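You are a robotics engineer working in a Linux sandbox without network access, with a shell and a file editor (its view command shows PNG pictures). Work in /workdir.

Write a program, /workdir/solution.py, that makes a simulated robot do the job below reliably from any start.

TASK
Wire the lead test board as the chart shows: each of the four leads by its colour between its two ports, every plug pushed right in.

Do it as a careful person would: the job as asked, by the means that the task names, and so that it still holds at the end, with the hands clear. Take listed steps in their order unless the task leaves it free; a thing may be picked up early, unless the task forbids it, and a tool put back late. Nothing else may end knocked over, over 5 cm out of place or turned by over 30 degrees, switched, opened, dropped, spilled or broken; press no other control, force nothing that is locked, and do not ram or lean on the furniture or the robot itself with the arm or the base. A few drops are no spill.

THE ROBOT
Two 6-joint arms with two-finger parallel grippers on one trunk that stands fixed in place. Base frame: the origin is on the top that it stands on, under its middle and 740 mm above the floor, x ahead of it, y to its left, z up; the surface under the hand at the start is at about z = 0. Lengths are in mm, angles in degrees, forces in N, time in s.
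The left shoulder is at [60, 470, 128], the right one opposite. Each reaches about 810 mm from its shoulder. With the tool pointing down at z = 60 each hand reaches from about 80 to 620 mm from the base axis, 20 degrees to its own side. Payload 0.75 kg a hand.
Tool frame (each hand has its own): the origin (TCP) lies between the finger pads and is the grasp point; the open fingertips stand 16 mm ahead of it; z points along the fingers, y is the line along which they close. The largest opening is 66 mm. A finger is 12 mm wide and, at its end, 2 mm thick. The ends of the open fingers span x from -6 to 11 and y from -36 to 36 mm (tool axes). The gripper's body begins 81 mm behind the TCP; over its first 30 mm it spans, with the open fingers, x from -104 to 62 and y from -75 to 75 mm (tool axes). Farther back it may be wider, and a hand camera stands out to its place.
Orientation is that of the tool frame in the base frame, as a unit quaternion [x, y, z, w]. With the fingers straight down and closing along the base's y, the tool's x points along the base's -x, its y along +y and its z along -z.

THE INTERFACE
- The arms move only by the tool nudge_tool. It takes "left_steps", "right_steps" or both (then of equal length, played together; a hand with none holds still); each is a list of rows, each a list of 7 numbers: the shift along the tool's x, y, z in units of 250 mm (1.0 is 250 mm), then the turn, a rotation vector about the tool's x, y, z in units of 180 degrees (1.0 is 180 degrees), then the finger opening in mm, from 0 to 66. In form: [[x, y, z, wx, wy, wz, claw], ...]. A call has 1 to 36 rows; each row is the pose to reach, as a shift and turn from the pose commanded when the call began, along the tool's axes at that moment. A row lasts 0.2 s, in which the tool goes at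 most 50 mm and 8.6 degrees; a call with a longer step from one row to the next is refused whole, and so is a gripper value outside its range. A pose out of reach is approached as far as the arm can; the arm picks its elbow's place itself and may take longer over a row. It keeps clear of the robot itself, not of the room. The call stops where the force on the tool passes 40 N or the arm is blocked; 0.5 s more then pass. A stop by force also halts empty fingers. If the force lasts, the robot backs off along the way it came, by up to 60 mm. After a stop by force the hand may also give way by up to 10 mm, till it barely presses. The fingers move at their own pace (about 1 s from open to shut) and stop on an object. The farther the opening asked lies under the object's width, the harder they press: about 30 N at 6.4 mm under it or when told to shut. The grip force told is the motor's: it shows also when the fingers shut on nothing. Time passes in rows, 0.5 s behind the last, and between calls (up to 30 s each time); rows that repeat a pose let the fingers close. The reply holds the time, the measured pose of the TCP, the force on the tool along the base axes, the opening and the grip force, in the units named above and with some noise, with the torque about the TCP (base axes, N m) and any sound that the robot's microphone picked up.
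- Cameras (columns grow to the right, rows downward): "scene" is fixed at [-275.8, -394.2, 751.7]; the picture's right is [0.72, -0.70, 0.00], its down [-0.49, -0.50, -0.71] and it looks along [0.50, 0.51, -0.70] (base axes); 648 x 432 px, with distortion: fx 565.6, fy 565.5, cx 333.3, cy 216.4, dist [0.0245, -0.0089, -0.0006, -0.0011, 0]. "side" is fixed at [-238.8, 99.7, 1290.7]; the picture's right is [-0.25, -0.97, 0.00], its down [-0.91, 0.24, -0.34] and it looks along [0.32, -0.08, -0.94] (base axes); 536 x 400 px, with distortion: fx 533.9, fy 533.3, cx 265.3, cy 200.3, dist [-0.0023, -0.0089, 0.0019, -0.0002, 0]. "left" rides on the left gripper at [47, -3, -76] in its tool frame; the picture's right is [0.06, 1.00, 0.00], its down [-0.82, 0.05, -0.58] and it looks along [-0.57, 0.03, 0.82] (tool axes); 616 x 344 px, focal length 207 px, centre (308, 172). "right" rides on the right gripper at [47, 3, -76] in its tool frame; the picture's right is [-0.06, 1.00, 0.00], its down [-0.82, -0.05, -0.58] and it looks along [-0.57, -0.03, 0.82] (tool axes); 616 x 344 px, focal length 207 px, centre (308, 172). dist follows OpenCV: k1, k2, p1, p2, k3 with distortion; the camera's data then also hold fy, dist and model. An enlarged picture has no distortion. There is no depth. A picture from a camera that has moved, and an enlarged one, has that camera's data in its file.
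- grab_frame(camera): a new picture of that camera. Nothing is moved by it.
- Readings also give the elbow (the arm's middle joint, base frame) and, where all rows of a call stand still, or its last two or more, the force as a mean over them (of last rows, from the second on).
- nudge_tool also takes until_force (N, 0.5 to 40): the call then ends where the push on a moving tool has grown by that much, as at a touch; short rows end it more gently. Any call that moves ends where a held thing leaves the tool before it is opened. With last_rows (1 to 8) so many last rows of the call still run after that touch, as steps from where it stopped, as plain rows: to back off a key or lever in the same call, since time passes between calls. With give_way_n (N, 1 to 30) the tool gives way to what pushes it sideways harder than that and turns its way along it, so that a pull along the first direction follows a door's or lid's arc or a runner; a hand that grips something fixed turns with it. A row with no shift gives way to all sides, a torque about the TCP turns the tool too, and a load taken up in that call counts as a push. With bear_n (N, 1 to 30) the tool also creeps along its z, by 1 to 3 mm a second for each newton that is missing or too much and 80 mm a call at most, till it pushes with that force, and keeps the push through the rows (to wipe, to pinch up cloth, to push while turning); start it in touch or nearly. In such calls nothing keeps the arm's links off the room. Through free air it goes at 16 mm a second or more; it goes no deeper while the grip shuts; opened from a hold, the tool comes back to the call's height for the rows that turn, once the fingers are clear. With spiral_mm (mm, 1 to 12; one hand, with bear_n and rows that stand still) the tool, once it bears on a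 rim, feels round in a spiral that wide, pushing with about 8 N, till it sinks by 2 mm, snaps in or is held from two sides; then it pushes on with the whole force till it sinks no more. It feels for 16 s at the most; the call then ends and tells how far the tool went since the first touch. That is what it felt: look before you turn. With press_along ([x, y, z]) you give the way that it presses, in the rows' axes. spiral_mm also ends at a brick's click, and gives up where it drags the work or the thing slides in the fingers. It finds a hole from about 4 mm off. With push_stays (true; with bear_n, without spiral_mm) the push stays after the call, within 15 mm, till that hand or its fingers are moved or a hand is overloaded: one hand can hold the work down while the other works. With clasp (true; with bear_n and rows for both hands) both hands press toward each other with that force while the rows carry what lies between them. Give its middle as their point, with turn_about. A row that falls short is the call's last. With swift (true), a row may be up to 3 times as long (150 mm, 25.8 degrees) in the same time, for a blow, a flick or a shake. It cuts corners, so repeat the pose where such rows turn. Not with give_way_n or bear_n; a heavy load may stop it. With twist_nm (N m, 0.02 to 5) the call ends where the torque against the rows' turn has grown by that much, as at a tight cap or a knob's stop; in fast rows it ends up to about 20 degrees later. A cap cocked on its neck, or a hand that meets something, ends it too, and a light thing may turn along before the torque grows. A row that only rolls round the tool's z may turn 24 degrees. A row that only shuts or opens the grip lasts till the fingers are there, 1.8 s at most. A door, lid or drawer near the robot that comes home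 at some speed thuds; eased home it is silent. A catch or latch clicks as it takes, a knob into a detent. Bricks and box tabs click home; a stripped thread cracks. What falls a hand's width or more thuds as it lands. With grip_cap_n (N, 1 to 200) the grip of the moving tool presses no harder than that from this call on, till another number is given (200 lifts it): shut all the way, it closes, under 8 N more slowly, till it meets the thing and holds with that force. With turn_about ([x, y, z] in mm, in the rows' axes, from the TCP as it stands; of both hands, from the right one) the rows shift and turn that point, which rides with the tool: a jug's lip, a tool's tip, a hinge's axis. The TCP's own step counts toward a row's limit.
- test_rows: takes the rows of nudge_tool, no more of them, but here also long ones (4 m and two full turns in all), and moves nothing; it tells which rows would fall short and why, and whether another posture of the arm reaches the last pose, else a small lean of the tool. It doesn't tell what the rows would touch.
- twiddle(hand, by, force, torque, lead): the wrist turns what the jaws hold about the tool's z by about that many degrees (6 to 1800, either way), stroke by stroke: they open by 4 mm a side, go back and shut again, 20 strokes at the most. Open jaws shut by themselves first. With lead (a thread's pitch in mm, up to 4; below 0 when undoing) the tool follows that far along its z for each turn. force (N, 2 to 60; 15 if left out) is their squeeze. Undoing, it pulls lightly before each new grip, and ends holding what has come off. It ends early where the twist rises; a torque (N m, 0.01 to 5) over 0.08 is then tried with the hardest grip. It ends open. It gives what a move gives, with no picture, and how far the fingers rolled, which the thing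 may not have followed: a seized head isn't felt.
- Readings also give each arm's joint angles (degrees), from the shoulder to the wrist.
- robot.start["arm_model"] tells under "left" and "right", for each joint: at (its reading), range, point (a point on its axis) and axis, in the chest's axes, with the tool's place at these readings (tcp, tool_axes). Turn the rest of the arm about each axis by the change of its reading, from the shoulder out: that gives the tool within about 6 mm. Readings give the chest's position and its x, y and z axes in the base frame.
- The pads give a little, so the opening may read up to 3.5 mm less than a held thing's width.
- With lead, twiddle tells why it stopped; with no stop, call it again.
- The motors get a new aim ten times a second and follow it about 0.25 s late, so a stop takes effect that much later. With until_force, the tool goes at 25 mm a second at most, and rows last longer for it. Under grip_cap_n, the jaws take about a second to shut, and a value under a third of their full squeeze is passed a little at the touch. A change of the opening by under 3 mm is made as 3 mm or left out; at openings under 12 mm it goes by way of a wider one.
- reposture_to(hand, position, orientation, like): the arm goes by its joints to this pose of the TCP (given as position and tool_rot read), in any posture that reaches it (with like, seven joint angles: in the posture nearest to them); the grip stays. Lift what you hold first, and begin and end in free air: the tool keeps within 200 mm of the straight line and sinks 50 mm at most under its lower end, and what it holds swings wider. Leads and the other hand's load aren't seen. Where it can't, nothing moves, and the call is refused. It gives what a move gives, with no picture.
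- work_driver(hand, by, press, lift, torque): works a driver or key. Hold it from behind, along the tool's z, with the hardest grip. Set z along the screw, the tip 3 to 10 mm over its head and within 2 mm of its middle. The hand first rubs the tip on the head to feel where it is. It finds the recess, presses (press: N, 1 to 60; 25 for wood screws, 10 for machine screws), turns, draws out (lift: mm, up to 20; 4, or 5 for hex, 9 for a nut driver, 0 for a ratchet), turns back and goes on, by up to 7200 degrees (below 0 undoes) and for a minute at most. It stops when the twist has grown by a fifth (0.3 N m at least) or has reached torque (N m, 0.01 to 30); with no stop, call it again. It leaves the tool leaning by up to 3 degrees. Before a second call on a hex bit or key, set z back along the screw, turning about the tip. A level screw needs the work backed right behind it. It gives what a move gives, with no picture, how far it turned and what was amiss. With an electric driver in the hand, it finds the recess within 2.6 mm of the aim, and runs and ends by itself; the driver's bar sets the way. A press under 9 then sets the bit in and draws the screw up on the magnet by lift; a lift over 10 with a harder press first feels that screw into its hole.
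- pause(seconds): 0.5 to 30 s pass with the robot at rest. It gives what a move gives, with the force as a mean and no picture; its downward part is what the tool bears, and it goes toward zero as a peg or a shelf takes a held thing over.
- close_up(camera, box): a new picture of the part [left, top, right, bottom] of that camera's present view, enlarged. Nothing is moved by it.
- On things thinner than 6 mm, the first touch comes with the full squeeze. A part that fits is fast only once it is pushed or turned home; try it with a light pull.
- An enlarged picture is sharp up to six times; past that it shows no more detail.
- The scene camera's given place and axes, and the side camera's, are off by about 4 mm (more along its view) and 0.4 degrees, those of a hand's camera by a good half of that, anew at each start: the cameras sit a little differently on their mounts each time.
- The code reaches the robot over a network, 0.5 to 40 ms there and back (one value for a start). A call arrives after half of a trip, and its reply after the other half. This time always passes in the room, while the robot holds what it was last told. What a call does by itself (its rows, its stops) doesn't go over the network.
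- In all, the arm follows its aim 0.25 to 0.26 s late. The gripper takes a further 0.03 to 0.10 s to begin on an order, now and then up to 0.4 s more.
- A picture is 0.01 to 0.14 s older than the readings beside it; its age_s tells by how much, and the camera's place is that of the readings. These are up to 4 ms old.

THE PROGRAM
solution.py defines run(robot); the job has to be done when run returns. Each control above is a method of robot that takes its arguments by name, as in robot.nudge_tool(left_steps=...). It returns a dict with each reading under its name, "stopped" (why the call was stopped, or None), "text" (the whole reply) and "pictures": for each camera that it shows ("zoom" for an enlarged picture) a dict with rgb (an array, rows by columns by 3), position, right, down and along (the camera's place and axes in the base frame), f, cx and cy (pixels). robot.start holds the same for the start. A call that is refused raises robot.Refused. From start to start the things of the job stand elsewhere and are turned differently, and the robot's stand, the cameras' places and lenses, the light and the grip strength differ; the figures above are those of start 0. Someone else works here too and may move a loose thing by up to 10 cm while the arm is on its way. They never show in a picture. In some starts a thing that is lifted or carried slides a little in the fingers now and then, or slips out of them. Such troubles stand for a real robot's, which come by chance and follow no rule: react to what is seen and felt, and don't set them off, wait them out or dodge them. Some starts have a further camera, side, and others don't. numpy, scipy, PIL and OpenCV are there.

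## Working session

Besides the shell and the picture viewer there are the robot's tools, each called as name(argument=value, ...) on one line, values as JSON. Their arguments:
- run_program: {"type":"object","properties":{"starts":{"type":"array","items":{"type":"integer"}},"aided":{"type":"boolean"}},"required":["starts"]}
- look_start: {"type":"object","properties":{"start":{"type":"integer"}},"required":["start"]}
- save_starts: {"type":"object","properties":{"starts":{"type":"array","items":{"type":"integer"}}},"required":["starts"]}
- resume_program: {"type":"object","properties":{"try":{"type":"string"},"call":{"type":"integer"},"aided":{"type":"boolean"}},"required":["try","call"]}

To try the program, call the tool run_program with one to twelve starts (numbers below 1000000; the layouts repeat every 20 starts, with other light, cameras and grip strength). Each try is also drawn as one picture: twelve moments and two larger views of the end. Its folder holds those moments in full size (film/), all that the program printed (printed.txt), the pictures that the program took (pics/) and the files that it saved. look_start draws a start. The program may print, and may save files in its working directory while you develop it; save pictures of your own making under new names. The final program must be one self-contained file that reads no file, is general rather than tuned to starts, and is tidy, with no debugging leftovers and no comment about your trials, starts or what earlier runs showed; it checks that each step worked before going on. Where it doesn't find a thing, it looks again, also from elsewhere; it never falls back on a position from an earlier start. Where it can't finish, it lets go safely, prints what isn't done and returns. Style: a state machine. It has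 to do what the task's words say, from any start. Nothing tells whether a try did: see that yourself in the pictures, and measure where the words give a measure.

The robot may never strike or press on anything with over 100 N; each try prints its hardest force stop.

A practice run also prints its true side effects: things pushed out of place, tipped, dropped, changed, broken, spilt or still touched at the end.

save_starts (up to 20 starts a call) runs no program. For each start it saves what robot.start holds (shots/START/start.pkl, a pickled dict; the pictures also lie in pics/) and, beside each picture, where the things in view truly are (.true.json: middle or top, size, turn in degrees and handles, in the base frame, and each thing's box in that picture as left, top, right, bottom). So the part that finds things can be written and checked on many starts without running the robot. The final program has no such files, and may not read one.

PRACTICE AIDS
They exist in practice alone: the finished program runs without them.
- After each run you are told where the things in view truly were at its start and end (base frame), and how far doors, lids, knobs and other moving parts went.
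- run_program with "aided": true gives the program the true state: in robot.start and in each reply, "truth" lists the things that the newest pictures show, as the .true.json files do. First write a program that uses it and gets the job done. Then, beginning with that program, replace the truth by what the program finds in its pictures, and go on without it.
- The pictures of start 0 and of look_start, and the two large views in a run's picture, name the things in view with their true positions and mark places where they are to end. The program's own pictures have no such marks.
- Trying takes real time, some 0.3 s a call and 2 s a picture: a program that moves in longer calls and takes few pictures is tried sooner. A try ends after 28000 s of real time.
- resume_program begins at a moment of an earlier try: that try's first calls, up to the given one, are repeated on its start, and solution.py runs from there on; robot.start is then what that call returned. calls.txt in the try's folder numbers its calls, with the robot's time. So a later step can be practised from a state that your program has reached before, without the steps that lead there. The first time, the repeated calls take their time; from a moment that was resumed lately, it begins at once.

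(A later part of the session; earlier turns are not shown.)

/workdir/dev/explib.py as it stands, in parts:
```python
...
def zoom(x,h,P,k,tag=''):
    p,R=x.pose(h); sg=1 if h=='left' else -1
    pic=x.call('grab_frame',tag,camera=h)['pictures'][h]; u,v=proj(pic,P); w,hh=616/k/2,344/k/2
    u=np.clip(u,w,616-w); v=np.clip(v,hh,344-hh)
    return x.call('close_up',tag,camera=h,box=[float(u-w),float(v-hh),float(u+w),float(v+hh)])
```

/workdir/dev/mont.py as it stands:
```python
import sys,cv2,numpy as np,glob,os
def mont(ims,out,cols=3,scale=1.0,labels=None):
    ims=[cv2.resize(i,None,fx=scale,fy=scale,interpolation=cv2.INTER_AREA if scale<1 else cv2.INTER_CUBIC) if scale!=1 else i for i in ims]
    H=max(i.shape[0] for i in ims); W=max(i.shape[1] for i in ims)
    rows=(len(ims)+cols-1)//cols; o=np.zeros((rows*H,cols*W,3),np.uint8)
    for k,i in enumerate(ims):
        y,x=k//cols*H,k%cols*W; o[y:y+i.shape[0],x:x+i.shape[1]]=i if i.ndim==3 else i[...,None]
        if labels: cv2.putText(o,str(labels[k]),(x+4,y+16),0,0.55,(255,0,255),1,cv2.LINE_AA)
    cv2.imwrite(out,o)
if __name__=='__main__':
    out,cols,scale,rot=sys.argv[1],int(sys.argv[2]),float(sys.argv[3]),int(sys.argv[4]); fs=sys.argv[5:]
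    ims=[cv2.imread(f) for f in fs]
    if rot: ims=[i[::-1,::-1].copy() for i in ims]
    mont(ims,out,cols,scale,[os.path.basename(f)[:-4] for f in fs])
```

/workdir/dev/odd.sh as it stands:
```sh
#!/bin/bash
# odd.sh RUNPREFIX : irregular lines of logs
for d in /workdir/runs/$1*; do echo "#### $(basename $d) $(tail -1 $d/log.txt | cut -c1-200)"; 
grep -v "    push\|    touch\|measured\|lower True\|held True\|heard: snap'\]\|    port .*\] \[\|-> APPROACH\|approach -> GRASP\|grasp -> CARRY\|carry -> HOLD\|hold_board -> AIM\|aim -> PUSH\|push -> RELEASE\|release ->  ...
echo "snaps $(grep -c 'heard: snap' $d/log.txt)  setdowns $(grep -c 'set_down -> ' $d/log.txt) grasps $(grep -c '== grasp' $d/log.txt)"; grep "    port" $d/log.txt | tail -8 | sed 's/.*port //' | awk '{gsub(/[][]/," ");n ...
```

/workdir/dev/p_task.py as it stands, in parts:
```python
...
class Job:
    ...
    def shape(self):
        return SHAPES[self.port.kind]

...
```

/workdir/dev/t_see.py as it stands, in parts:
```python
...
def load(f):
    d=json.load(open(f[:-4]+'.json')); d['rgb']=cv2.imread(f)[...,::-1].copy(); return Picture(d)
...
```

run_program(starts=[21,22,24,25,27,28,29,30,31,32,33,35], aided=true)

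```text
start 21: the program ran to its end; ended at 45 s after 35 calls; force stops 0; side effects: none; picture: runs/019_start21/film.png
truly, at the start (base frame, mm): red lead middle [205.0, -214.0, 10.0]; red wide plug middle [181.0, -71.0, 13.0], turned 1.0 degrees; red narrow plug middle [225.0, -69.0, 13.0], turned 1.0 degrees; yellow lead middle [200.0, 215.0, 10.0]; yellow wide plug middle [180.0, 70.0, 13.0], turned -179.0 degrees; yellow barrel plug middle [224.0, 71.0, 14.0], turned -179.0 degrees; blue lead middle [296.0, 215.0, 10.0]; blue wide plug middle [276.0, 71.0, 13.0], turned -179.0 degrees; blue narrow plug middle [320.0, 71.0, 13.0], turned -179.0 degrees; green lead middle [301.0, -213.0, 10.0]; green jack plug middle [277.0, -66.0, 14.0], turned 1.0 degrees; green jack plug middle [321.0, -66.0, 14.0], turned 1.0 degrees; lead test board middle [310.0, 1.0, 69.0], turned -89.0 degrees; wiring chart middle [598.0, 42.0, 133.0], turned -90.0 degrees
truly, at the end (base frame, mm): red lead middle [205.0, -214.0, 10.0]; red wide plug middle [181.0, -71.0, 13.0], turned 1.0 degrees; red narrow plug middle [225.0, -69.0, 13.0], turned 1.0 degrees; yellow lead middle [200.0, 215.0, 10.0]; yellow wide plug middle [180.0, 70.0, 13.0], turned -179.0 degrees; yellow barrel plug middle [224.0, 71.0, 14.0], turned -179.0 degrees; blue lead middle [296.0, 215.0, 10.0]; blue wide plug middle [276.0, 71.0, 13.0], turned -179.0 degrees; blue narrow plug middle [320.0, 71.0, 13.0], turned -179.0 degrees; green lead middle [301.0, -213.0, 10.0]; green jack plug middle [277.0, -66.0, 14.0], turned 1.0 degrees; green jack plug middle [321.0, -66.0, 14.0], turned 1.0 degrees; blue polishing cloth middle [358.0, 524.0, 18.0], its own corners [[299.0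, 597.0, 9.0], [337.0, 515.0, 1.0], [346.0, 469.0, 4.0], [412.0, 604.0, 1.0]], 26% lying open; purple t-shirt middle [419.0, -567.0, 44.0], its own corners (two of the hem, then the upper outer ends) [[512.0, -559.0, 4.0], [408.0, -586.0, 2.0], [499.0, -439.0, 12.0], [487.0, -627.0, 1.0]], the middle of its top edge [308.0, -536.0, 4.0], 12% lying open; lead test board middle [310.0, 1.0, 69.0], turned -89.0 degrees
The chart couldn't be read.
Not done: METER IN, METER OUT, POWER PACK OUT A, POWER PACK OUT B, PHONE DOCK POWER, PHONE DOCK AUDIO, SPEAKER POWER, SPEAKER AUX

start 22: the program ran to its end; ended at 547 s after 413 calls; force stops 0; side effects: none; picture: runs/019_start22/film.png
truly, at the start (base frame, mm): red lead middle [230.0, -254.0, 10.0]; red wide plug middle [213.0, -110.0, 13.0], turned -2.0 degrees; red narrow plug middle [257.0, -110.0, 13.0], turned -2.0 degrees; yellow lead middle [243.0, 174.0, 10.0]; yellow wide plug middle [217.0, 31.0, 13.0], turned 178.0 degrees; yellow barrel plug middle [261.0, 29.0, 14.0], turned 178.0 degrees; blue lead middle [339.0, 171.0, 10.0]; blue wide plug middle [313.0, 28.0, 13.0], turned 178.0 degrees; blue narrow plug middle [357.0, 26.0, 13.0], turned 178.0 degrees; green lead middle [326.0, -257.0, 10.0]; green jack plug middle [309.0, -109.0, 14.0], turned -2.0 degrees; green jack plug middle [353.0, -111.0, 14.0], turned -2.0 degrees; lead test board middle [345.0, -43.0, 69.0], turned -92.0 degrees; wiring chart middle [632.0, 4.0, 133.0], turned -92.0 degrees; blue polishing cloth middle [409.0, 474.0, 18.0], its own corners [[349.0, 547.0, 9.0], [387.0, 465.0, 1.0], [396.0, 419.0, 4.0], [462.0, 554.0, 1.0]], 26% lying open
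truly, at the end (base frame, mm): red lead middle [324.0, 100.0, 21.0]; red wide plug middle [404.0, 72.0, 41.0], turned -92.0 degrees; red narrow plug middle [409.0, 227.0, 40.0], turned -92.0 degrees; yellow lead middle [339.0, 78.0, 24.0]; yellow wide plug middle [407.0, 173.0, 40.0], turned -92.0 degrees; yellow barrel plug middle [398.0, -98.0, 40.0], turned -92.0 degrees; blue lead middle [353.0, -82.0, 19.0]; blue wide plug middle [402.0, 18.0, 40.0], turned -92.0 degrees; blue narrow plug middle [394.0, -263.0, 40.0], turned -92.0 degrees; green lead middle [321.0, -274.0, 23.0]; green jack plug middle [400.0, -152.0, 40.0], turned -91.0 degrees; green jack plug middle [395.0, -317.0, 40.0], turned -92.0 degrees; blue polishing cloth middle [409.0, 474.0, 18.0], its own corners [[349.0, 547.0, 9.0], [387.0, 465.0, 1.0], [396.0, 419.0, 4.0], [462.0, 554.0, 1.0]], 26% lying open; lead test board middle [346.0, -43.0, 69.0], turned -92.0 degrees; purple t-shirt middle [468.0, -618.0, 44.0], its own corners (two of the hem, then the upper outer ends) [[562.0, -610.0, 4.0], [458.0, -637.0, 2.0], [549.0, -489.0, 12.0], [537.0, -677.0, 1.0]], the middle of its top edge [358.0, -586.0, 4.0], 12% lying open; wiring chart middle [632.0, 4.0, 133.0], turned -92.0 degrees
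All eight plugs are in as the chart shows.

start 24: the program ran to its end; ended at 44 s after 35 calls; force stops 0; side effects: none; picture: runs/019_start24/film.png
truly, at the start (base frame, mm): red lead middle [252.0, -243.0, 10.0]; red wide plug middle [233.0, -100.0, 13.0], turned -1.0 degrees; red narrow plug middle [277.0, -100.0, 13.0], turned -1.0 degrees; yellow lead middle [262.0, 185.0, 10.0]; yellow wide plug middle [237.0, 41.0, 13.0], turned 179.0 degrees; yellow barrel plug middle [280.0, 40.0, 14.0], turned 179.0 degrees; blue lead middle [358.0, 182.0, 10.0]; blue wide plug middle [332.0, 39.0, 13.0], turned 179.0 degrees; blue narrow plug middle [376.0, 38.0, 13.0], turned 179.0 degrees; green lead middle [348.0, -245.0, 10.0]; green jack plug middle [329.0, -98.0, 14.0], turned -1.0 degrees; green jack plug middle [373.0, -99.0, 14.0], turned -1.0 degrees; lead test board middle [365.0, -32.0, 69.0], turned -91.0 degrees; wiring chart middle [645.0, -35.0, 133.0], turned -90.0 degrees; blue polishing cloth middle [409.0, 474.0, 18.0], its own corners [[349.0, 547.0, 9.0], [387.0, 465.0, 1.0], [396.0, 419.0, 4.0], [462.0, 554.0, 1.0]], 26% lying open
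truly, at the end (base frame, mm): red lead middle [252.0, -243.0, 10.0]; red wide plug middle [233.0, -100.0, 13.0], turned -1.0 degrees; red narrow plug middle [277.0, -100.0, 13.0], turned -1.0 degrees; yellow lead middle [262.0, 185.0, 10.0]; yellow wide plug middle [237.0, 41.0, 13.0], turned 179.0 degrees; yellow barrel plug middle [280.0, 40.0, 14.0], turned 179.0 degrees; blue lead middle [358.0, 182.0, 10.0]; blue wide plug middle [332.0, 39.0, 13.0], turned 179.0 degrees; blue narrow plug middle [376.0, 38.0, 13.0], turned 179.0 degrees; green lead middle [348.0, -245.0, 10.0]; green jack plug middle [329.0, -98.0, 14.0], turned -1.0 degrees; green jack plug middle [373.0, -99.0, 14.0], turned -1.0 degrees; blue polishing cloth middle [409.0, 474.0, 18.0], its own corners [[349.0, 547.0, 9.0], [387.0, 465.0, 1.0], [396.0, 419.0, 4.0], [462.0, 554.0, 1.0]], 26% lying open; purple t-shirt middle [468.0, -618.0, 44.0], its own corners (two of the hem, then the upper outer ends) [[562.0, -610.0, 4.0], [458.0, -637.0, 2.0], [549.0, -489.0, 12.0], [537.0, -677.0, 1.0]], the middle of its top edge [358.0, -586.0, 4.0], 12% lying open; lead test board middle [365.0, -32.0, 69.0], turned -91.0 degrees
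The chart couldn't be read.
Not done: METER IN, METER OUT, POWER PACK OUT A, POWER PACK OUT B, PHONE DOCK POWER, PHONE DOCK AUDIO, SPEAKER POWER, SPEAKER AUX

start 25: the program ran to its end; ended at 533 s after 403 calls; force stops 0; side effects: none; picture: runs/019_start25/film.png
truly, at the start (base frame, mm): red lead middle [186.0, -227.0, 10.0]; red wide plug middle [161.0, -84.0, 13.0], turned 1.0 degrees; red narrow plug middle [205.0, -83.0, 13.0], turned 1.0 degrees; yellow lead middle [179.0, 201.0, 10.0]; yellow wide plug middle [159.0, 57.0, 13.0], turned -179.0 degrees; yellow barrel plug middle [203.0, 57.0, 14.0], turned -179.0 degrees; blue lead middle [275.0, 202.0, 10.0]; blue wide plug middle [255.0, 59.0, 13.0], turned -179.0 degrees; blue narrow plug middle [299.0, 58.0, 13.0], turned -179.0 degrees; green lead middle [282.0, -225.0, 10.0]; green jack plug middle [257.0, -79.0, 14.0], turned 1.0 degrees; green jack plug middle [301.0, -78.0, 14.0], turned 1.0 degrees; lead test board middle [290.0, -11.0, 69.0], turned -89.0 degrees; wiring chart middle [580.0, 6.0, 133.0], turned -92.0 degrees
truly, at the end (base frame, mm): red lead middle [264.0, 127.0, 20.0]; red wide plug middle [344.0, 107.0, 41.0], turned -89.0 degrees; red narrow plug middle [342.0, 261.0, 40.0], turned -88.0 degrees; yellow lead middle [274.0, 105.0, 25.0]; yellow wide plug middle [342.0, 207.0, 40.0], turned -88.0 degrees; yellow barrel plug middle [347.0, -63.0, 40.0], turned -90.0 degrees; blue lead middle [298.0, -49.0, 20.0]; blue wide plug middle [345.0, 53.0, 40.0], turned -90.0 degrees; blue narrow plug middle [350.0, -229.0, 40.0], turned -89.0 degrees; green lead middle [276.0, -242.0, 22.0]; green jack plug middle [351.0, -118.0, 40.0],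 turned -88.0 degrees; green jack plug middle [353.0, -282.0, 40.0], turned -90.0 degrees; blue polishing cloth middle [359.0, 524.0, 18.0], its own corners [[299.0, 597.0, 9.0], [337.0, 515.0, 1.0], [346.0, 469.0, 4.0], [412.0, 604.0, 1.0]], 26% lying open; purple t-shirt middle [418.0, -568.0, 44.0], its own corners (two of the hem, then the upper outer ends) [[512.0, -560.0, 4.0], [408.0, -587.0, 2.0], [499.0, -439.0, 12.0], [487.0, -627.0, 1.0]], the middle of its top edge [308.0, -536.0, 4.0], 12% lying open; lead test board middle [291.0, -11.0, 69.0], turned -89.0 degrees
All eight plugs are in as the chart shows.

start 27: the program ran to its end; ended at 560 s after 433 calls; force stops 0; side effects: none; picture: runs/019_start27/film.png
truly, at the start (base frame, mm): red lead middle [190.0, -202.0, 10.0]; red wide plug middle [170.0, -58.0, 13.0], turned -1.0 degrees; red narrow plug middle [214.0, -58.0, 13.0], turned -1.0 degrees; yellow lead middle [197.0, 227.0, 10.0]; yellow wide plug middle [173.0, 83.0, 13.0], turned 179.0 degrees; yellow barrel plug middle [217.0, 82.0, 14.0], turned 179.0 degrees; blue lead middle [293.0, 224.0, 10.0]; blue wide plug middle [269.0, 81.0, 13.0], turned 179.0 degrees; blue narrow plug middle [313.0, 80.0, 13.0], turned 179.0 degrees; green lead middle [286.0, -203.0, 10.0]; green jack plug middle [266.0, -56.0, 14.0], turned -1.0 degrees; green jack plug middle [310.0, -57.0, 14.0], turned -1.0 degrees; lead test board middle [301.0, 10.0, 69.0], turned -91.0 degrees; wiring chart middle [595.0, 15.0, 133.0], turned -90.0 degrees; blue polishing cloth middle [358.0, 524.0, 18.0], its own corners [[299.0, 597.0, 9.0], [337.0, 515.0, 1.0], [346.0, 469.0, 4.0], [412.0, 604.0, 1.0]], 26% lying open
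truly, at the end (base frame, mm): red lead middle [279.0, 151.0, 21.0]; red wide plug middle [359.0, 127.0, 41.0], turned -91.0 degrees; red narrow plug middle [362.0, 281.0, 40.0], turned -91.0 degrees; yellow lead middle [294.0, 128.0, 23.0]; yellow wide plug middle [360.0, 227.0, 40.0], turned -91.0 degrees; yellow barrel plug middle [356.0, -43.0, 40.0], turned -91.0 degrees; blue lead middle [308.0, -28.0, 20.0]; blue wide plug middle [358.0, 73.0, 40.0], turned -91.0 degrees; blue narrow plug middle [354.0, -209.0, 40.0], turned -91.0 degrees; green lead middle [280.0, -219.0, 22.0]; green jack plug middle [358.0, -98.0, 40.0], turned -90.0 degrees; green jack plug middle [355.0, -262.0, 40.0], turned -91.0 degrees; blue polishing cloth middle [358.0, 524.0, 18.0], its own corners [[299.0, 597.0, 9.0], [337.0, 515.0, 1.0], [346.0, 469.0, 4.0], [412.0, 604.0, 1.0]], 26% lying open; purple t-shirt middle [419.0, -567.0, 44.0], its own corners (two of the hem, then the upper outer ends) [[512.0, -559.0, 4.0], [408.0, -586.0, 2.0], [499.0, -439.0, 12.0], [487.0, -627.0, 1.0]], the middle of its top edge [308.0, -536.0, 4.0], 12% lying open; lead test board middle [302.0, 10.0, 69.0], turned -91.0 degrees
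All eight plugs are in as the chart shows.

start 28: the program ran to its end; ended at 572 s after 445 calls; force stops 0; side effects: none; picture: runs/019_start28/film.png
truly, at the start (base frame, mm): red lead middle [185.0, -225.0, 10.0]; red wide plug middle [161.0, -82.0, 13.0], turned 1.0 degrees; red narrow plug middle [205.0, -80.0, 13.0], turned 1.0 degrees; yellow lead middle [180.0, 204.0, 10.0]; yellow wide plug middle [159.0, 59.0, 13.0], turned -179.0 degrees; yellow barrel plug middle [203.0, 60.0, 14.0], turned -179.0 degrees; blue lead middle [276.0, 204.0, 10.0]; blue wide plug middle [255.0, 61.0, 13.0], turned -179.0 degrees; blue narrow plug middle [299.0, 60.0, 13.0], turned -179.0 degrees; green lead middle [281.0, -224.0, 10.0]; green jack plug middle [257.0, -77.0, 14.0], turned 1.0 degrees; green jack plug middle [301.0, -77.0, 14.0], turned 1.0 degrees; lead test board middle [290.0, -10.0, 69.0], turned -89.0 degrees; wiring chart middle [575.0, 47.0, 133.0], turned -90.0 degrees
truly, at the end (base frame, mm): red lead middle [259.0, 131.0, 21.0]; red wide plug middle [344.0, 108.0, 41.0], turned -89.0 degrees; red narrow plug middle [343.0, 263.0, 40.0], turned -89.0 degrees; yellow lead middle [272.0, 108.0, 26.0]; yellow wide plug middle [343.0, 209.0, 40.0], turned -89.0 degrees; yellow barrel plug middle [346.0, -62.0, 40.0], turned -90.0 degrees; blue lead middle [296.0, -47.0, 21.0]; blue wide plug middle [344.0, 54.0, 40.0], turned -90.0 degrees; blue narrow plug middle [348.0, -227.0, 40.0], turned -89.0 degrees; green lead middle [276.0, -241.0, 23.0]; green jack plug middle [350.0, -116.0, 40.0], turned -89.0 degrees; green jack plug middle [352.0, -281.0, 40.0], turned -90.0 degrees; blue polishing cloth middle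 [359.0, 524.0, 18.0], its own corners [[299.0, 597.0, 9.0], [337.0, 515.0, 1.0], [346.0, 469.0, 4.0], [412.0, 604.0, 1.0]], 26% lying open; purple t-shirt middle [418.0, -568.0, 44.0], its own corners (two of the hem, then the upper outer ends) [[512.0, -560.0, 4.0], [408.0, -587.0, 2.0], [499.0, -439.0, 12.0], [487.0, -627.0, 1.0]], the middle of its top edge [308.0, -536.0, 4.0], 12% lying open; lead test board middle [291.0, -10.0, 69.0], turned -89.0 degrees; wiring chart middle [575.0, 47.0, 133.0], turned -90.0 degrees
All eight plugs are in as the chart shows.

start 29: the program ran to its end; ended at 605 s after 451 calls; force stops 0; side effects: none; picture: runs/019_start29/film.png
truly, at the start (base frame, mm): red lead middle [250.0, -254.0, 10.0]; red wide plug middle [229.0, -110.0, 13.0], turned -1.0 degrees; red narrow plug middle [273.0, -110.0, 13.0], turned -1.0 degrees; yellow lead middle [254.0, 175.0, 10.0]; yellow wide plug middle [231.0, 31.0, 13.0], turned 179.0 degrees; yellow barrel plug middle [275.0, 30.0, 14.0], turned 179.0 degrees; blue lead middle [351.0, 173.0, 10.0]; blue wide plug middle [327.0, 30.0, 13.0], turned 179.0 degrees; blue narrow plug middle [371.0, 29.0, 13.0], turned 179.0 degrees; green lead middle [346.0, -255.0, 10.0]; green jack plug middle [325.0, -108.0, 14.0], turned -1.0 degrees; green jack plug middle [369.0, -108.0, 14.0], turned -1.0 degrees; lead test board middle [360.0, -41.0, 69.0], turned -91.0 degrees; wiring chart middle [645.0, -35.0, 133.0], turned -90.0 degrees; blue polishing cloth middle [408.0, 474.0, 18.0], its own corners [[349.0, 547.0, 9.0], [387.0, 465.0, 1.0], [396.0, 419.0, 4.0], [462.0, 554.0, 1.0]], 26% lying open
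truly, at the end (base frame, mm): red lead middle [330.0, 109.0, 22.0]; red wide plug middle [417.0, 76.0, 41.0], turned -91.0 degrees; red narrow plug middle [419.0, 231.0, 40.0], turned -91.0 degrees; yellow lead middle [353.0, 78.0, 22.0]; yellow wide plug middle [418.0, 177.0, 40.0], turned -90.0 degrees; yellow barrel plug middle [415.0, -94.0, 40.0], turned -91.0 degrees; blue lead middle [365.0, -78.0, 22.0]; blue wide plug middle [416.0, 22.0, 40.0], turned -91.0 degrees; blue narrow plug middle [414.0, -259.0, 40.0], turned -91.0 degrees; green lead middle [328.0, -265.0, 21.0]; green jack plug middle [418.0, -149.0, 40.0], turned -90.0 degrees; green jack plug middle [416.0, -313.0, 40.0], turned -91.0 degrees; blue polishing cloth middle [408.0, 474.0, 18.0], its own corners [[349.0, 547.0, 9.0], [387.0, 465.0, 1.0], [396.0, 419.0, 4.0], [462.0, 554.0, 1.0]], 26% lying open; purple t-shirt middle [469.0, -617.0, 44.0], its own corners (two of the hem, then the upper outer ends) [[562.0, -609.0, 4.0], [458.0, -636.0, 2.0], [549.0, -489.0, 12.0], [537.0, -677.0, 1.0]], the middle of its top edge [358.0, -586.0, 4.0], 12% lying open; lead test board middle [361.0, -41.0, 69.0], turned -91.0 degrees
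All eight plugs are in as the chart shows.

start 30: the program ran to its end; ended at 571 s after 434 calls; force stops 0; side effects: none; picture: runs/019_start30/film.png
truly, at the start (base frame, mm): red lead middle [198.0, -213.0, 10.0]; red wide plug middle [174.0, -70.0, 13.0], turned 1.0 degrees; red narrow plug middle [218.0, -68.0, 13.0], turned 1.0 degrees; yellow lead middle [193.0, 216.0, 10.0]; yellow wide plug middle [173.0, 72.0, 13.0], turned -179.0 degrees; yellow barrel plug middle [217.0, 72.0, 14.0], turned -179.0 degrees; blue lead middle [289.0, 216.0, 10.0]; blue wide plug middle [269.0, 73.0, 13.0], turned -179.0 degrees; blue narrow plug middle [313.0, 72.0, 13.0], turned -179.0 degrees; green lead middle [294.0, -211.0, 10.0]; green jack plug middle [270.0, -65.0, 14.0], turned 1.0 degrees; green jack plug middle [314.0, -64.0, 14.0], turned 1.0 degrees; lead test board middle [303.0, 2.0, 69.0], turned -89.0 degrees; wiring chart middle [585.0, 7.0, 133.0], turned -90.0 degrees
truly, at the end (base frame, mm): red lead middle [275.0, 143.0, 21.0]; red wide plug middle [358.0, 120.0, 40.0], turned -89.0 degrees; red narrow plug middle [357.0, 275.0, 40.0], turned -90.0 degrees; yellow lead middle [293.0, 120.0, 22.0]; yellow wide plug middle [356.0, 221.0, 40.0], turned -89.0 degrees; yellow barrel plug middle [360.0, -50.0, 40.0], turned -90.0 degrees; blue lead middle [311.0, -35.0, 20.0]; blue wide plug middle [358.0, 66.0, 40.0], turned -89.0 degrees; blue narrow plug middle [362.0, -215.0, 40.0], turned -90.0 degrees; green lead middle [289.0, -228.0, 23.0]; green jack plug middle [364.0, -104.0, 40.0], turned -89.0 degrees; green jack plug middle [365.0, -269.0, 40.0], turned -90.0 degrees; blue polishing cloth middle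 [358.0, 524.0, 18.0], its own corners [[299.0, 597.0, 9.0], [337.0, 515.0, 1.0], [346.0, 469.0, 4.0], [412.0, 604.0, 1.0]], 26% lying open; purple t-shirt middle [419.0, -567.0, 44.0], its own corners (two of the hem, then the upper outer ends) [[512.0, -559.0, 4.0], [408.0, -586.0, 2.0], [499.0, -439.0, 12.0], [487.0, -627.0, 1.0]], the middle of its top edge [308.0, -536.0, 4.0], 12% lying open; lead test board middle [304.0, 3.0, 69.0], turned -89.0 degrees
All eight plugs are in as the chart shows.

start 31: the program ran to its end; ended at 542 s after 416 calls; force stops 0; side effects: none; picture: runs/019_start31/film.png
truly, at the start (base frame, mm): red lead middle [241.0, -175.0, 10.0]; red wide plug middle [218.0, -32.0, 13.0], turned 1.0 degrees; red narrow plug middle [262.0, -31.0, 13.0], turned 1.0 degrees; yellow lead middle [236.0, 253.0, 10.0]; yellow wide plug middle [216.0, 109.0, 13.0], turned -179.0 degrees; yellow barrel plug middle [260.0, 109.0, 14.0], turned -179.0 degrees; blue lead middle [333.0, 253.0, 10.0]; blue wide plug middle [312.0, 110.0, 13.0], turned -179.0 degrees; blue narrow plug middle [356.0, 109.0, 13.0], turned -179.0 degrees; green lead middle [337.0, -174.0, 10.0]; green jack plug middle [313.0, -28.0, 14.0], turned 1.0 degrees; green jack plug middle [357.0, -27.0, 14.0], turned 1.0 degrees; lead test board middle [347.0, 39.0, 69.0], turned -89.0 degrees; wiring chart middle [642.0, 86.0, 133.0], turned -89.0 degrees
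truly, at the end (base frame, mm): red lead middle [307.0, 189.0, 22.0]; red wide plug middle [401.0, 157.0, 41.0], turned -90.0 degrees; red narrow plug middle [400.0, 312.0, 40.0], turned -89.0 degrees; yellow lead middle [336.0, 156.0, 23.0]; yellow wide plug middle [400.0, 258.0, 40.0], turned -89.0 degrees; yellow barrel plug middle [403.0, -13.0, 40.0], turned -90.0 degrees; blue lead middle [350.0, 4.0, 21.0]; blue wide plug middle [401.0, 103.0, 40.0], turned -91.0 degrees; blue narrow plug middle [405.0, -178.0, 40.0], turned -90.0 degrees; green lead middle [329.0, -191.0, 23.0]; green jack plug middle [406.0, -67.0, 40.0], turned -89.0 degrees; green jack plug middle [408.0, -232.0, 40.0], turned -90.0 degrees; blue polishing cloth middle [409.0, 574.0, 18.0], its own corners [[349.0, 647.0, 9.0], [387.0, 565.0, 1.0], [396.0, 519.0, 4.0], [462.0, 654.0, 1.0]], 26% lying open; purple t-shirt middle [468.0, -518.0, 44.0], its own corners (two of the hem, then the upper outer ends) [[562.0, -510.0, 4.0], [458.0, -537.0, 2.0], [549.0, -389.0, 12.0], [537.0, -577.0, 1.0]], the middle of its top edge [358.0, -486.0, 4.0], 12% lying open; lead test board middle [347.0, 39.0, 69.0], turned -89.0 degrees
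All eight plugs are in as the chart shows.

start 32: the program ran to its end; ended at 619 s after 468 calls; force stops 1, the hardest at 40 N; side effects: none; picture: runs/019_start32/film.png
truly, at the start (base frame, mm): red lead middle [232.0, -114.0, 10.0]; red wide plug middle [210.0, 29.0, 13.0], turned 0.0 degrees; red narrow plug middle [254.0, 30.0, 13.0], turned 0.0 degrees; yellow lead middle [232.0, 314.0, 10.0]; yellow wide plug middle [210.0, 170.0, 13.0], turned -180.0 degrees; yellow barrel plug middle [254.0, 170.0, 14.0], turned -180.0 degrees; blue lead middle [328.0, 313.0, 10.0]; blue wide plug middle [306.0, 170.0, 13.0], turned -180.0 degrees; blue narrow plug middle [350.0, 169.0, 13.0], turned 180.0 degrees; green lead middle [328.0, -114.0, 10.0]; green jack plug middle [306.0, 32.0, 14.0], turned 0.0 degrees; green jack plug middle [350.0, 32.0, 14.0], turned 0.0 degrees; purple t-shirt middle [468.0, -468.0, 44.0], its own corners (two of the hem, then the upper outer ends) [[562.0, -460.0, 4.0], [458.0, -487.0, 2.0], [549.0, -339.0, 12.0], [537.0, -527.0, 1.0]], the middle of its top edge [358.0, -436.0, 4.0], 12% lying open; lead test board middle [340.0, 99.0, 69.0], turned -90.0 degrees; wiring chart middle [643.0, 148.0, 133.0], turned -91.0 degrees
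truly, at the end (base frame, mm): red lead middle [337.0, 241.0, 28.0]; red wide plug middle [403.0, 218.0, 39.0], turned -91.0 degrees; red narrow plug middle [405.0, 372.0, 40.0], turned -90.0 degrees; yellow lead middle [337.0, 220.0, 22.0]; yellow wide plug middle [404.0, 318.0, 40.0], turned -90.0 degrees; yellow barrel plug middle [400.0, 48.0, 40.0], turned -91.0 degrees; blue lead middle [352.0, 72.0, 26.0]; blue wide plug middle [402.0, 164.0, 40.0], turned -91.0 degrees; blue narrow plug middle [399.0, -118.0, 40.0], turned -91.0 degrees; green lead middle [284.0, -99.0, 20.0]; green jack plug middle [403.0, -7.0, 40.0], turned -91.0 degrees; green jack plug middle [401.0, -171.0, 40.0], turned -91.0 degrees; blue polishing cloth middle [409.0, 624.0, 18.0], its own corners [[349.0, 697.0, 9.0], [387.0, 615.0, 1.0], [396.0, 569.0, 4.0], [462.0, 704.0, 1.0]], 26% lying open; purple t-shirt middle [468.0, -468.0, 44.0], its own corners (two of the hem, then the upper outer ends) [[562.0, -460.0, 4.0], [458.0, -487.0, 2.0], [549.0, -339.0, 12.0], [537.0, -527.0, 1.0]], the middle of its top edge [358.0, -436.0, 4.0], 12% lying open; lead test board middle [347.0, 101.0, 69.0], turned -91.0 degrees
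All eight plugs are in as the chart shows.

start 33: the program ran to its end; ended at 546 s after 424 calls; force stops 0; side effects: none; picture: runs/019_start33/film.png
truly, at the start (base frame, mm): red lead middle [212.0, -239.0, 10.0]; red wide plug middle [195.0, -95.0, 13.0], turned -2.0 degrees; red narrow plug middle [239.0, -96.0, 13.0], turned -2.0 degrees; yellow lead middle [227.0, 189.0, 10.0]; yellow wide plug middle [200.0, 46.0, 13.0], turned 178.0 degrees; yellow barrel plug middle [244.0, 44.0, 14.0], turned 178.0 degrees; blue lead middle [323.0, 185.0, 10.0]; blue wide plug middle [296.0, 43.0, 13.0], turned 178.0 degrees; blue narrow plug middle [340.0, 40.0, 13.0], turned 178.0 degrees; green lead middle [308.0, -242.0, 10.0]; green jack plug middle [291.0, -95.0, 14.0], turned -2.0 degrees; green jack plug middle [335.0, -97.0, 14.0], turned -2.0 degrees; lead test board middle [328.0, -29.0, 69.0], turned -92.0 degrees; wiring chart middle [636.0, -59.0, 133.0], turned -89.0 degrees
truly, at the end (base frame, mm): red lead middle [304.0, 110.0, 26.0]; red wide plug middle [387.0, 86.0, 41.0], turned -92.0 degrees; red narrow plug middle [393.0, 240.0, 40.0], turned -91.0 degrees; yellow lead middle [316.0, 94.0, 22.0]; yellow wide plug middle [391.0, 187.0, 40.0], turned -92.0 degrees; yellow barrel plug middle [381.0, -84.0, 40.0], turned -93.0 degrees; blue lead middle [334.0, -67.0, 20.0]; blue wide plug middle [385.0, 32.0, 40.0], turned -92.0 degrees; blue narrow plug middle [376.0, -249.0, 40.0], turned -92.0 degrees; green lead middle [302.0, -259.0, 23.0]; green jack plug middle [382.0, -138.0, 40.0], turned -92.0 degrees; green jack plug middle [377.0, -303.0, 40.0], turned -92.0 degrees; blue polishing cloth middle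 [408.0, 474.0, 18.0], its own corners [[349.0, 547.0, 9.0], [387.0, 465.0, 1.0], [396.0, 419.0, 4.0], [462.0, 554.0, 1.0]], 26% lying open; lead test board middle [328.0, -29.0, 69.0], turned -92.0 degrees; purple t-shirt middle [469.0, -617.0, 44.0], its own corners (two of the hem, then the upper outer ends) [[562.0, -609.0, 4.0], [458.0, -636.0, 2.0], [549.0, -489.0, 12.0], [537.0, -677.0, 1.0]], the middle of its top edge [358.0, -586.0, 4.0], 12% lying open
All eight plugs are in as the chart shows.

start 35: the program ran to its end; ended at 534 s after 408 calls; force stops 0; side effects: none; picture: runs/019_start35/film.png
truly, at the start (base frame, mm): red lead middle [246.0, -213.0, 10.0]; red wide plug middle [223.0, -70.0, 13.0], turned 0.0 degrees; red narrow plug middle [267.0, -69.0, 13.0], turned 0.0 degrees; yellow lead middle [244.0, 215.0, 10.0]; yellow wide plug middle [223.0, 71.0, 13.0], turned -180.0 degrees; yellow barrel plug middle [267.0, 71.0, 14.0], turned -180.0 degrees; blue lead middle [340.0, 215.0, 10.0]; blue wide plug middle [319.0, 71.0, 13.0], turned -180.0 degrees; blue narrow plug middle [363.0, 71.0, 13.0], turned -180.0 degrees; green lead middle [342.0, -213.0, 10.0]; green jack plug middle [319.0, -66.0, 14.0], turned 0.0 degrees; green jack plug middle [363.0, -66.0, 14.0], turned 0.0 degrees; lead test board middle [353.0, 1.0, 69.0], turned -90.0 degrees; wiring chart middle [635.0, 50.0, 133.0], turned -93.0 degrees
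truly, at the end (base frame, mm): red lead middle [331.0, 142.0, 20.0]; red wide plug middle [408.0, 119.0, 41.0], turned -90.0 degrees; red narrow plug middle [408.0, 274.0, 40.0], turned -90.0 degrees; yellow lead middle [342.0, 120.0, 23.0]; yellow wide plug middle [407.0, 219.0, 40.0], turned -90.0 degrees; yellow barrel plug middle [409.0, -52.0, 40.0], turned -90.0 degrees; blue lead middle [359.0, -36.0, 20.0]; blue wide plug middle [408.0, 65.0, 40.0], turned -90.0 degrees; blue narrow plug middle [410.0, -216.0, 40.0], turned -90.0 degrees; green lead middle [337.0, -228.0, 22.0]; green jack plug middle [412.0, -106.0, 40.0], turned -89.0 degrees; green jack plug middle [413.0, -270.0, 40.0], turned -90.0 degrees; blue polishing cloth middle [409.0, 524.0, 18.0], its own corners [[349.0, 597.0, 9.0], [387.0, 515.0, 1.0], [396.0, 469.0, 4.0], [462.0, 604.0, 1.0]], 26% lying open; purple t-shirt middle [468.0, -568.0, 44.0], its own corners (two of the hem, then the upper outer ends) [[562.0, -560.0, 4.0], [458.0, -587.0, 2.0], [549.0, -439.0, 12.0], [537.0, -627.0, 1.0]], the middle of its top edge [358.0, -536.0, 4.0], 12% lying open; lead test board middle [354.0, 1.0, 69.0], turned -90.0 degrees; wiring chart middle [635.0, 50.0, 133.0], turned -93.0 degrees
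All eight plugs are in as the chart shows.
```

```bash
cd /workdir/dev; ./odd.sh 019 150 | grep -v "\] top \|board .* None\|survey -> CHOOSE"; for s in 21 24; do grep close_up ../runs/019_start$s/calls.txt | tr '\n' ';'; ls ../runs/019_start$s/pics | grep png | tr '\n' ' '; echo; done
```

```text
#### 019_start21 [35] cpu 4.51 {}
[28] == read_chart -> FINISH [] t=35.9
snaps 0  setdowns 0 grasps 0

#### 019_start22 [413] cpu 23.26 {}
[111]     lower False [ 0.24 -2.59  3.62]
[165] == approach -> CHOOSE  t=219.3
snaps 8  setdowns 4 grasps 12
0.3/0/0 0.0/1/-0 0.0/3/0 0.4/1/0 0.3/1/0 0.4/1/-0 0.9/0/-0 0.6/0/-0 
#### 019_start24 [35] cpu 4.24 {}
[28] == read_chart -> FINISH [] t=34.8
snaps 0  setdowns 0 grasps 0

#### 019_start25 [403] cpu 22.69 {}
[166] == approach -> CHOOSE  t=225.1
snaps 8  setdowns 3 grasps 11
-0.0/2/0 -0.0/-0/2 0.5/3/1 0.2/2/-1 0.3/1/-0 0.5/0/1 0.8/-0/0 1.0/1/-1 
#### 019_start27 [433] cpu 22.77 {}
[63] == push -> AIM  t=77.6
[127]     lower False [ 2.25 -0.74  2.75]
[183] == approach -> CHOOSE  t=238.8
snaps 8  setdowns 3 grasps 11
0.3/-0/0 0.1/1/0 0.5/3/0 0.4/1/-0 -0.2/1/-0 -0.0/1/0 1.0/0/-1 0.8/-0/-0 
#### 019_start28 [445] cpu 24.29 {}
[171] == approach -> CHOOSE  t=228.4
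[341]     move short right [  1.78  -4.15 -14.27]
snaps 8  setdowns 3 grasps 11
-0.0/1/-0 -0.0/-0/0 0.1/4/0 -0.1/2/-0 0.5/1/-0 0.4/1/0 1.0/0/-1 0.8/0/-0 
#### 019_start29 [451] cpu 23.52 {'set down PHONE DOCK POWER': 2}
[225]     lower False [-0.1   3.16  3.82]
snaps 8  setdowns 5 grasps 13
-0.0/-0/-1 0.1/1/1 0.5/4/0 0.1/2/-0 -0.1/1/0 -0.1/1/-0 0.9/1/-1 0.7/1/-0 
#### 019_start30 [434] cpu 22.14 {}
[173] == approach -> CHOOSE  t=232.5
snaps 8  setdowns 3 grasps 11
0.1/-0/-0 -0.1/1/0 0.2/2/0 0.2/2/-0 0.2/0/-0 0.1/1/0 0.7/0/-1 0.6/0/-0 
#### 019_start31 [416] cpu 21.49 {}
[113]     lower False [ 2.79 -0.93  3.58]
[177] == approach -> CHOOSE  t=236.1
snaps 8  setdowns 3 grasps 11
-0.2/2/1 -0.2/-1/0 0.3/4/-0 -0.1/2/-2 0.1/1/0 0.3/1/-0 0.8/0/-0 1.0/1/-1 
#### 019_start32 [468] cpu 25.07 {}
[38]     lower False [0.99 1.94 3.04]
[93]     lower False [0.81 1.25 2.79]
[147]     lower False [ 0.2  -1.28  3.32]
[162] == approach -> CHOOSE  t=220.6
[202] == approach -> CHOOSE  t=273.3
[329]   TRUTH moved red wide plug [210.  29.  13.] [187.  46.  13.] 60.00
[349]   TRUTH moved lead test board [340.  99.  69.] [346. 101.  69.] -91.00
[352]     loosen 8 (1.5,)
[352] == push -> AIM  t=465.4
[372] == approach -> CHOOSE  t=488.3
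[413]   robot: stopped in row 2 (left hand): the force on the tool passed its limit at 40 N (the readings are from after the stop); the commanded pose
[425] == check_seat -> HOLD_BOARD  t=567.8
[431] == hold_board -> PUSH_HOME [ 94.91 -63.66  85.  ] F [-0.2  0.4 23. ] t=576.7
[441] == push_home -> RELEASE  t=589.8
snaps 8  setdowns 3 grasps 11
0.1/-0/1 -0.3/1/0 0.2/2/0 -0.2/0/1 -0.1/1/0 -0.0/1/-0 0.4/0/-1 0.6/1/-0 
#### 019_start33 [424] cpu 22.71 {}
[112]     lower False [ 1.79 -2.21  2.57]
[164] == approach -> CHOOSE  t=216.4
snaps 8  setdowns 3 grasps 11
-0.1/0/1 -0.1/0/-0 0.2/3/0 0.3/1/-0 0.2/1/0 -0.2/1/-1 0.9/1/-1 0.5/0/-0 
#### 019_start35 [408] cpu 21.78 {}
[116]     lower False [ 1.19 -0.59  2.9 ]
[170] == approach -> CHOOSE  t=228.7
snaps 8  setdowns 3 grasps 11
0.2/-0/-1 0.2/1/-0 0.2/3/0 0.1/2/-0 0.4/1/-0 0.3/1/0 0.8/0/-1 0.4/1/-0 
2 2.7 s close_up;12 15.2 s close_up;22 27.4 s close_up;23 27.5 s close_up;25 30.4 s close_up;28 36.0 s close_up;32 41.9 s close_up;33 41.9 s close_up;000_left.png 000_right.png 000_scene.png 000_side.png 001_scene.png 002_zoom.png 004_left.png 007_left.png 009_left.png 012_left.png 014_zoom.png 016_right.png 019_right.png 021_right.png 024_right.png 026_zoom.png 027_zoom.png 030_zoom.png 034_zoom.png 039_zoom.png 040_zoom.png 
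2 2.5 s close_up;12 14.2 s close_up;22 26.4 s close_up;23 26.5 s close_up;25 29.3 s close_up;28 34.8 s close_up;32 40.6 s close_up;33 40.7 s close_up;000_left.png 000_right.png 000_scene.png 000_side.png 001_scene.png 002_zoom.png 004_left.png 007_left.png 009_left.png 012_left.png 014_zoom.png 016_right.png 019_right.png 021_right.png 024_right.png 026_zoom.png 027_zoom.png 030_zoom.png 034_zoom.png 039_zoom.png 040_zoom.png 
```

```bash
cd /workdir/dev; python - <<'E'
import cv2,glob
from mont import mont
ims=[];lab=[]
for s in (21,24):
    fs=sorted(glob.glob(f'../runs/019_start{s}/pics/*zoom.png'))[2:]
    for f in fs:
        i=cv2.imread(f); ims.append(cv2.resize(i,(616,round(616*i.shape[0]/i.shape[1])))); lab.append(f'{s} '+f[-12:]+str(i.shape))
mont(ims,'/workdir/v/a.png',3,0.75,lab)
E
```

```text
(no output)
```

View /workdir/v/a.png

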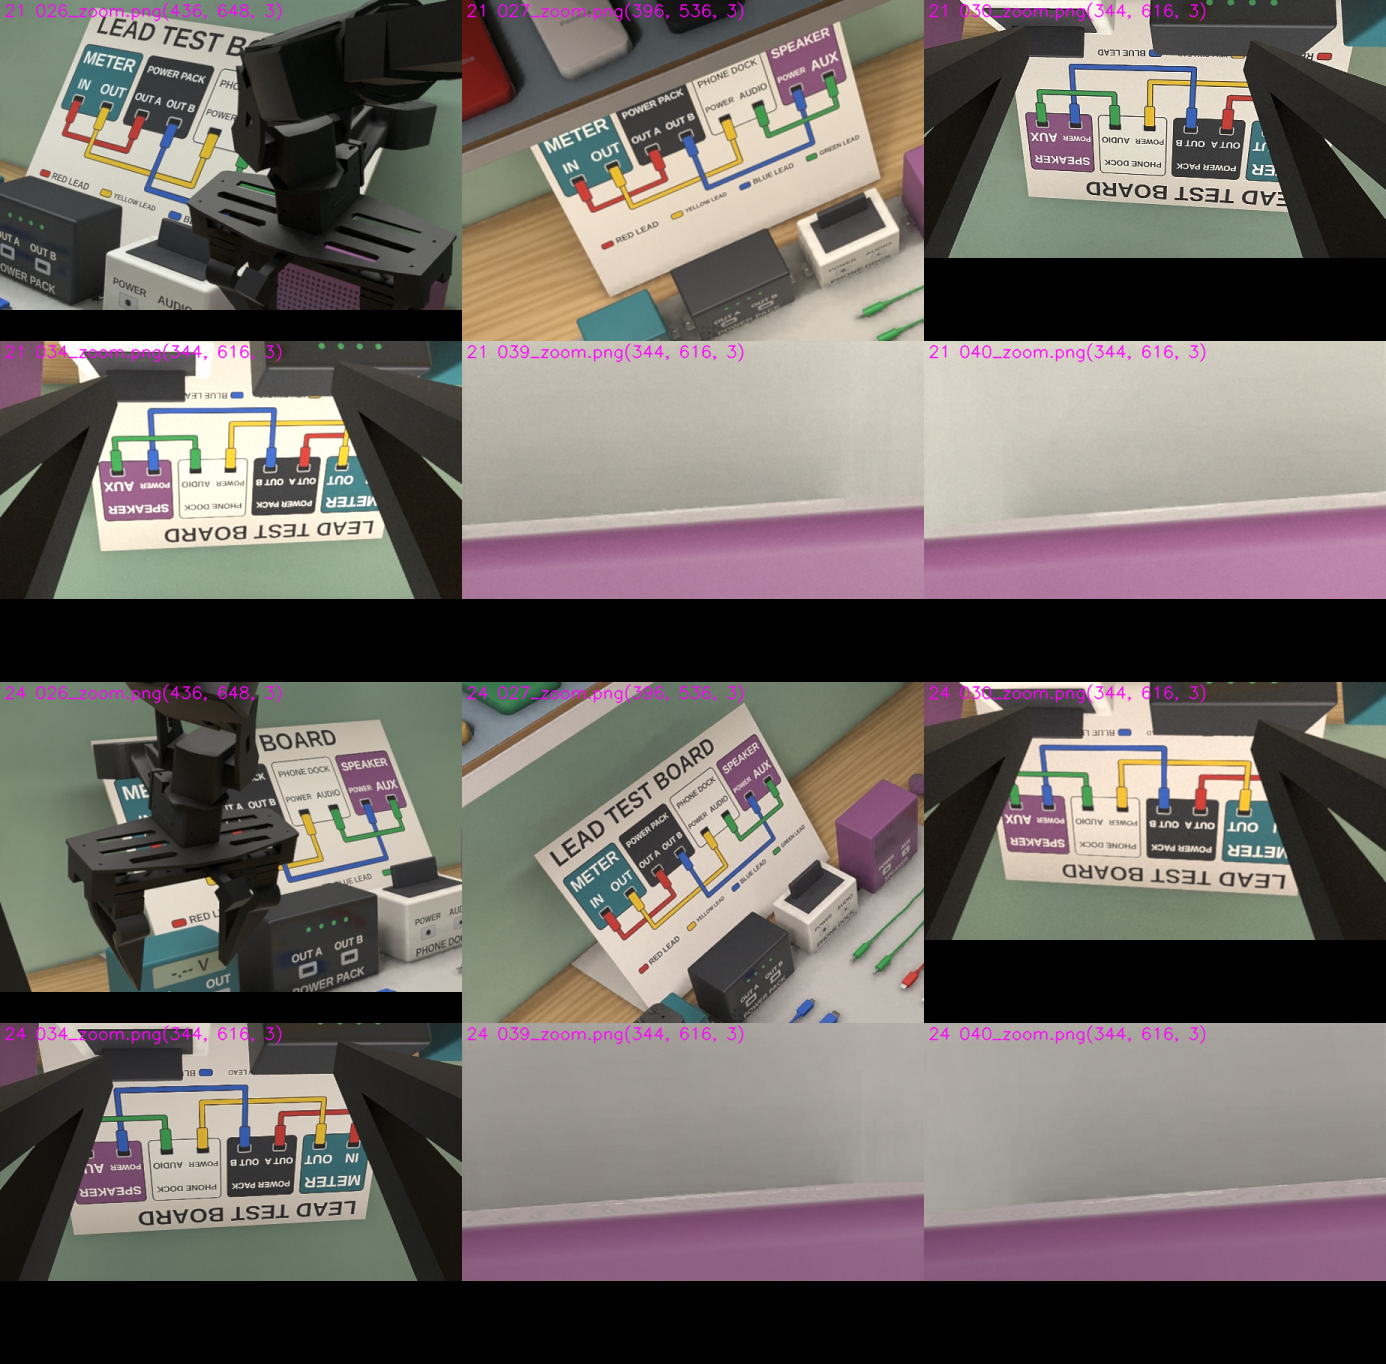

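```bash
cd /workdir/dev; cat dl.py t_chart.py; python - <<'E'
import json,glob
f=sorted(glob.glob('/workdir/shots/0/pics/*scene*.true.json')+glob.glob('/workdir/shots/0/*scene*.true.json'))[0]
d=json.load(open(f)); 
for t in (d if isinstance(d,list) else d.get('things',d)):
    if 'chart' in t['name']: print(t)
E
ls ../shots; sed -n 1,60p p_fit.py
```

```text
import os,pickle,time,json
for f in('p_head','p_geom','p_fit','p_board','p_plug','p_arm','p_see','p_plan','p_task'):
    if os.path.exists(f'/workdir/dev/{f}.py'): exec(compile(open(f'/workdir/dev/{f}.py').read(),f,'exec'))
from mont import mont
np.set_printoptions(precision=2, suppress=True, linewidth=190)
def draw(fit,k=0,scale=1,pose=None):
    pic=fit.pictures[k]; im=cv2.resize(pic.rgb[...,::-1],None,fx=scale,fy=scale,interpolation=cv2.INTER_CUBIC)
    im[cv2.resize(cv2.morphologyEx(pic.hidden,cv2.MORPH_GRADIENT,np.ones((2,2))),im.shape[1::-1])>0]=(255,0,255)
    n=0
    for s in fit.sets:
        px=(pic.project(apply(fit.pose,s.outline.point))+.5)*scale-.5
        for q,g in zip(px,fit.good[n:n+s.count]): cv2.circle(im,(int(np.clip(q[0],-99,9999)*16),int(np.clip(q[1],-99,9999)*16)),18,(255,255,0) if g else (255,0,255),-1,cv2.LINE_AA,4)
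        n+=s.count
    return im
def board_truth(things):
    b=[t for t in things if t['name']=='lead test board'][0]; return frame(b['centre'][:2]+[0],rot(2,np.radians(b['yaw']+90)))
exec(open('dl.py').read())
import glob
for run in('014_start0','014_start19','008_start4'):
    im=cv2.imread(f'/workdir/runs/{run}/film/'+sorted(os.listdir(f'/workdir/runs/{run}/film'))[-1])[...,::-1].copy(); k=run.split('start')[1]
    st=pickle.load(open(f'/workdir/shots/{k}/start.pkl','rb')); d=dict(st['pictures']['scene']); print(im.shape); d['rgb']=im[:432,:648]
    B=board_truth(json.load(open(glob.glob(f'/workdir/shots/{k}/pics/*scene*.true.json')[0]))['things'])
    p=Picture(d); t=time.time(); print(read_chart(p,inv(B)@p.pose),time.time()-t)
{'name': 'wiring chart', 'centre': [544.0, 55.0, 133.0], 'size': [420.0, 193.0, 265.0], 'yaw': -91.0, 'tilt': 0, 'foot_top_z': [0.0, 265.0], 'box': [363, 7, 628, 247]}
0
1
10
11
12
13
14
15
16
17
18
19
2
3
4
5
6
7
8
9
# ---------------------------------------------------------------- pictures and outline fitting

STEP, BRIGHT, DARK, LINE = range(4)     # any colour step, brighter inside, darker inside, thin dark line


class Picture:
    """A camera picture with its lens; `hidden` marks the pixels that are not to be used."""

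    def __init__(self, data):
        self.rgb = np.asarray(data["rgb"])
        self.height, self.width = self.rgb.shape[:2]
        self.focal = np.array([data["f"], data.get("fy") or data["f"]], float)
        self.centre = np.array([data["cx"], data["cy"]], float) + PIXEL_SHIFT
        self.dist = data.get("dist")
        axes = np.column_stack([data["right"], data["down"], data["along"]])
        self.pose = frame(data["position"], Rotation.from_matrix(axes).as_matrix())
        self.hidden = np.zeros((self.height, self.width), np.uint8)
        self.smooth = cv2.GaussianBlur(self.rgb.astype(np.float32), (0, 0), 0.7)
        self.log, self.tints = np.log(self.smooth + 25), {}

    def project(self, points):
        flat = points[..., :2] / np.maximum(points[..., 2:], 1e-3)
        if self.dist is not None:
            k1, k2, p1, p2 = self.dist[:4]
            x, y = np.clip(flat[..., 0], -1.2, 1.2), np.clip(flat[..., 1], -1.2, 1.2)
            rr = x * x + y * y
            flat = flat + np.stack([x * rr * (k1 + k2 * rr) + 2 * p1 * x * y + p2 * (rr + 2 * x * x),
                                    y * rr * (k1 + k2 * rr) + 2 * p2 * x * y + p1 * (rr + 2 * y * y)], -1)
        return flat * self.focal + self.centre

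    def sample(self, image, pixels, outside=0):
        pixels = np.clip(pixels, -1e4, 1e4).astype(np.float32)
        return cv2.remap(image, pixels[..., 0], pixels[..., 1], cv2.INTER_LINEAR,
                         borderMode=cv2.BORDER_CONSTANT, borderValue=outside)

    def shows(self, pixels):
        return self.sample(self.hidden, pixels, outside=255) == 0


class Outline:
    """Points on visible edges, with the way along the edge, the way outward, its kind and its slack in mm."""

    def __init__(self, parts):
        parts = [p for p in parts if len(p[0])] or [(np.zeros((0, 3)), [0, 0, 1], [0, 0, 1], STEP, 1)]
        self.point, self.along, self.out = (
            np.vstack([np.broadcast_to(p[i], p[0].shape) for p in parts]).astype(float) for i in range(3))
        self.kind, self.slack = (np.concatenate([np.full(len(p[0]), p[i]) for p in parts]) for i in (3, 4))

    def keep(self, mask):
        self.__dict__ = {name: value[mask] for name, value in self.__dict__.items()}
        return self

    def join(self, other):
        self.__dict__ = {name: np.concatenate([value, other.__dict__[name]]) for name, value in self.__dict__.items()}
        return self


def line_points(start, end, count):
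    share = (np.arange(count)[:, None] + 0.5) / count
    return np.asarray(start, float) * (1 - share) + np.asarray(end, float) * share
```

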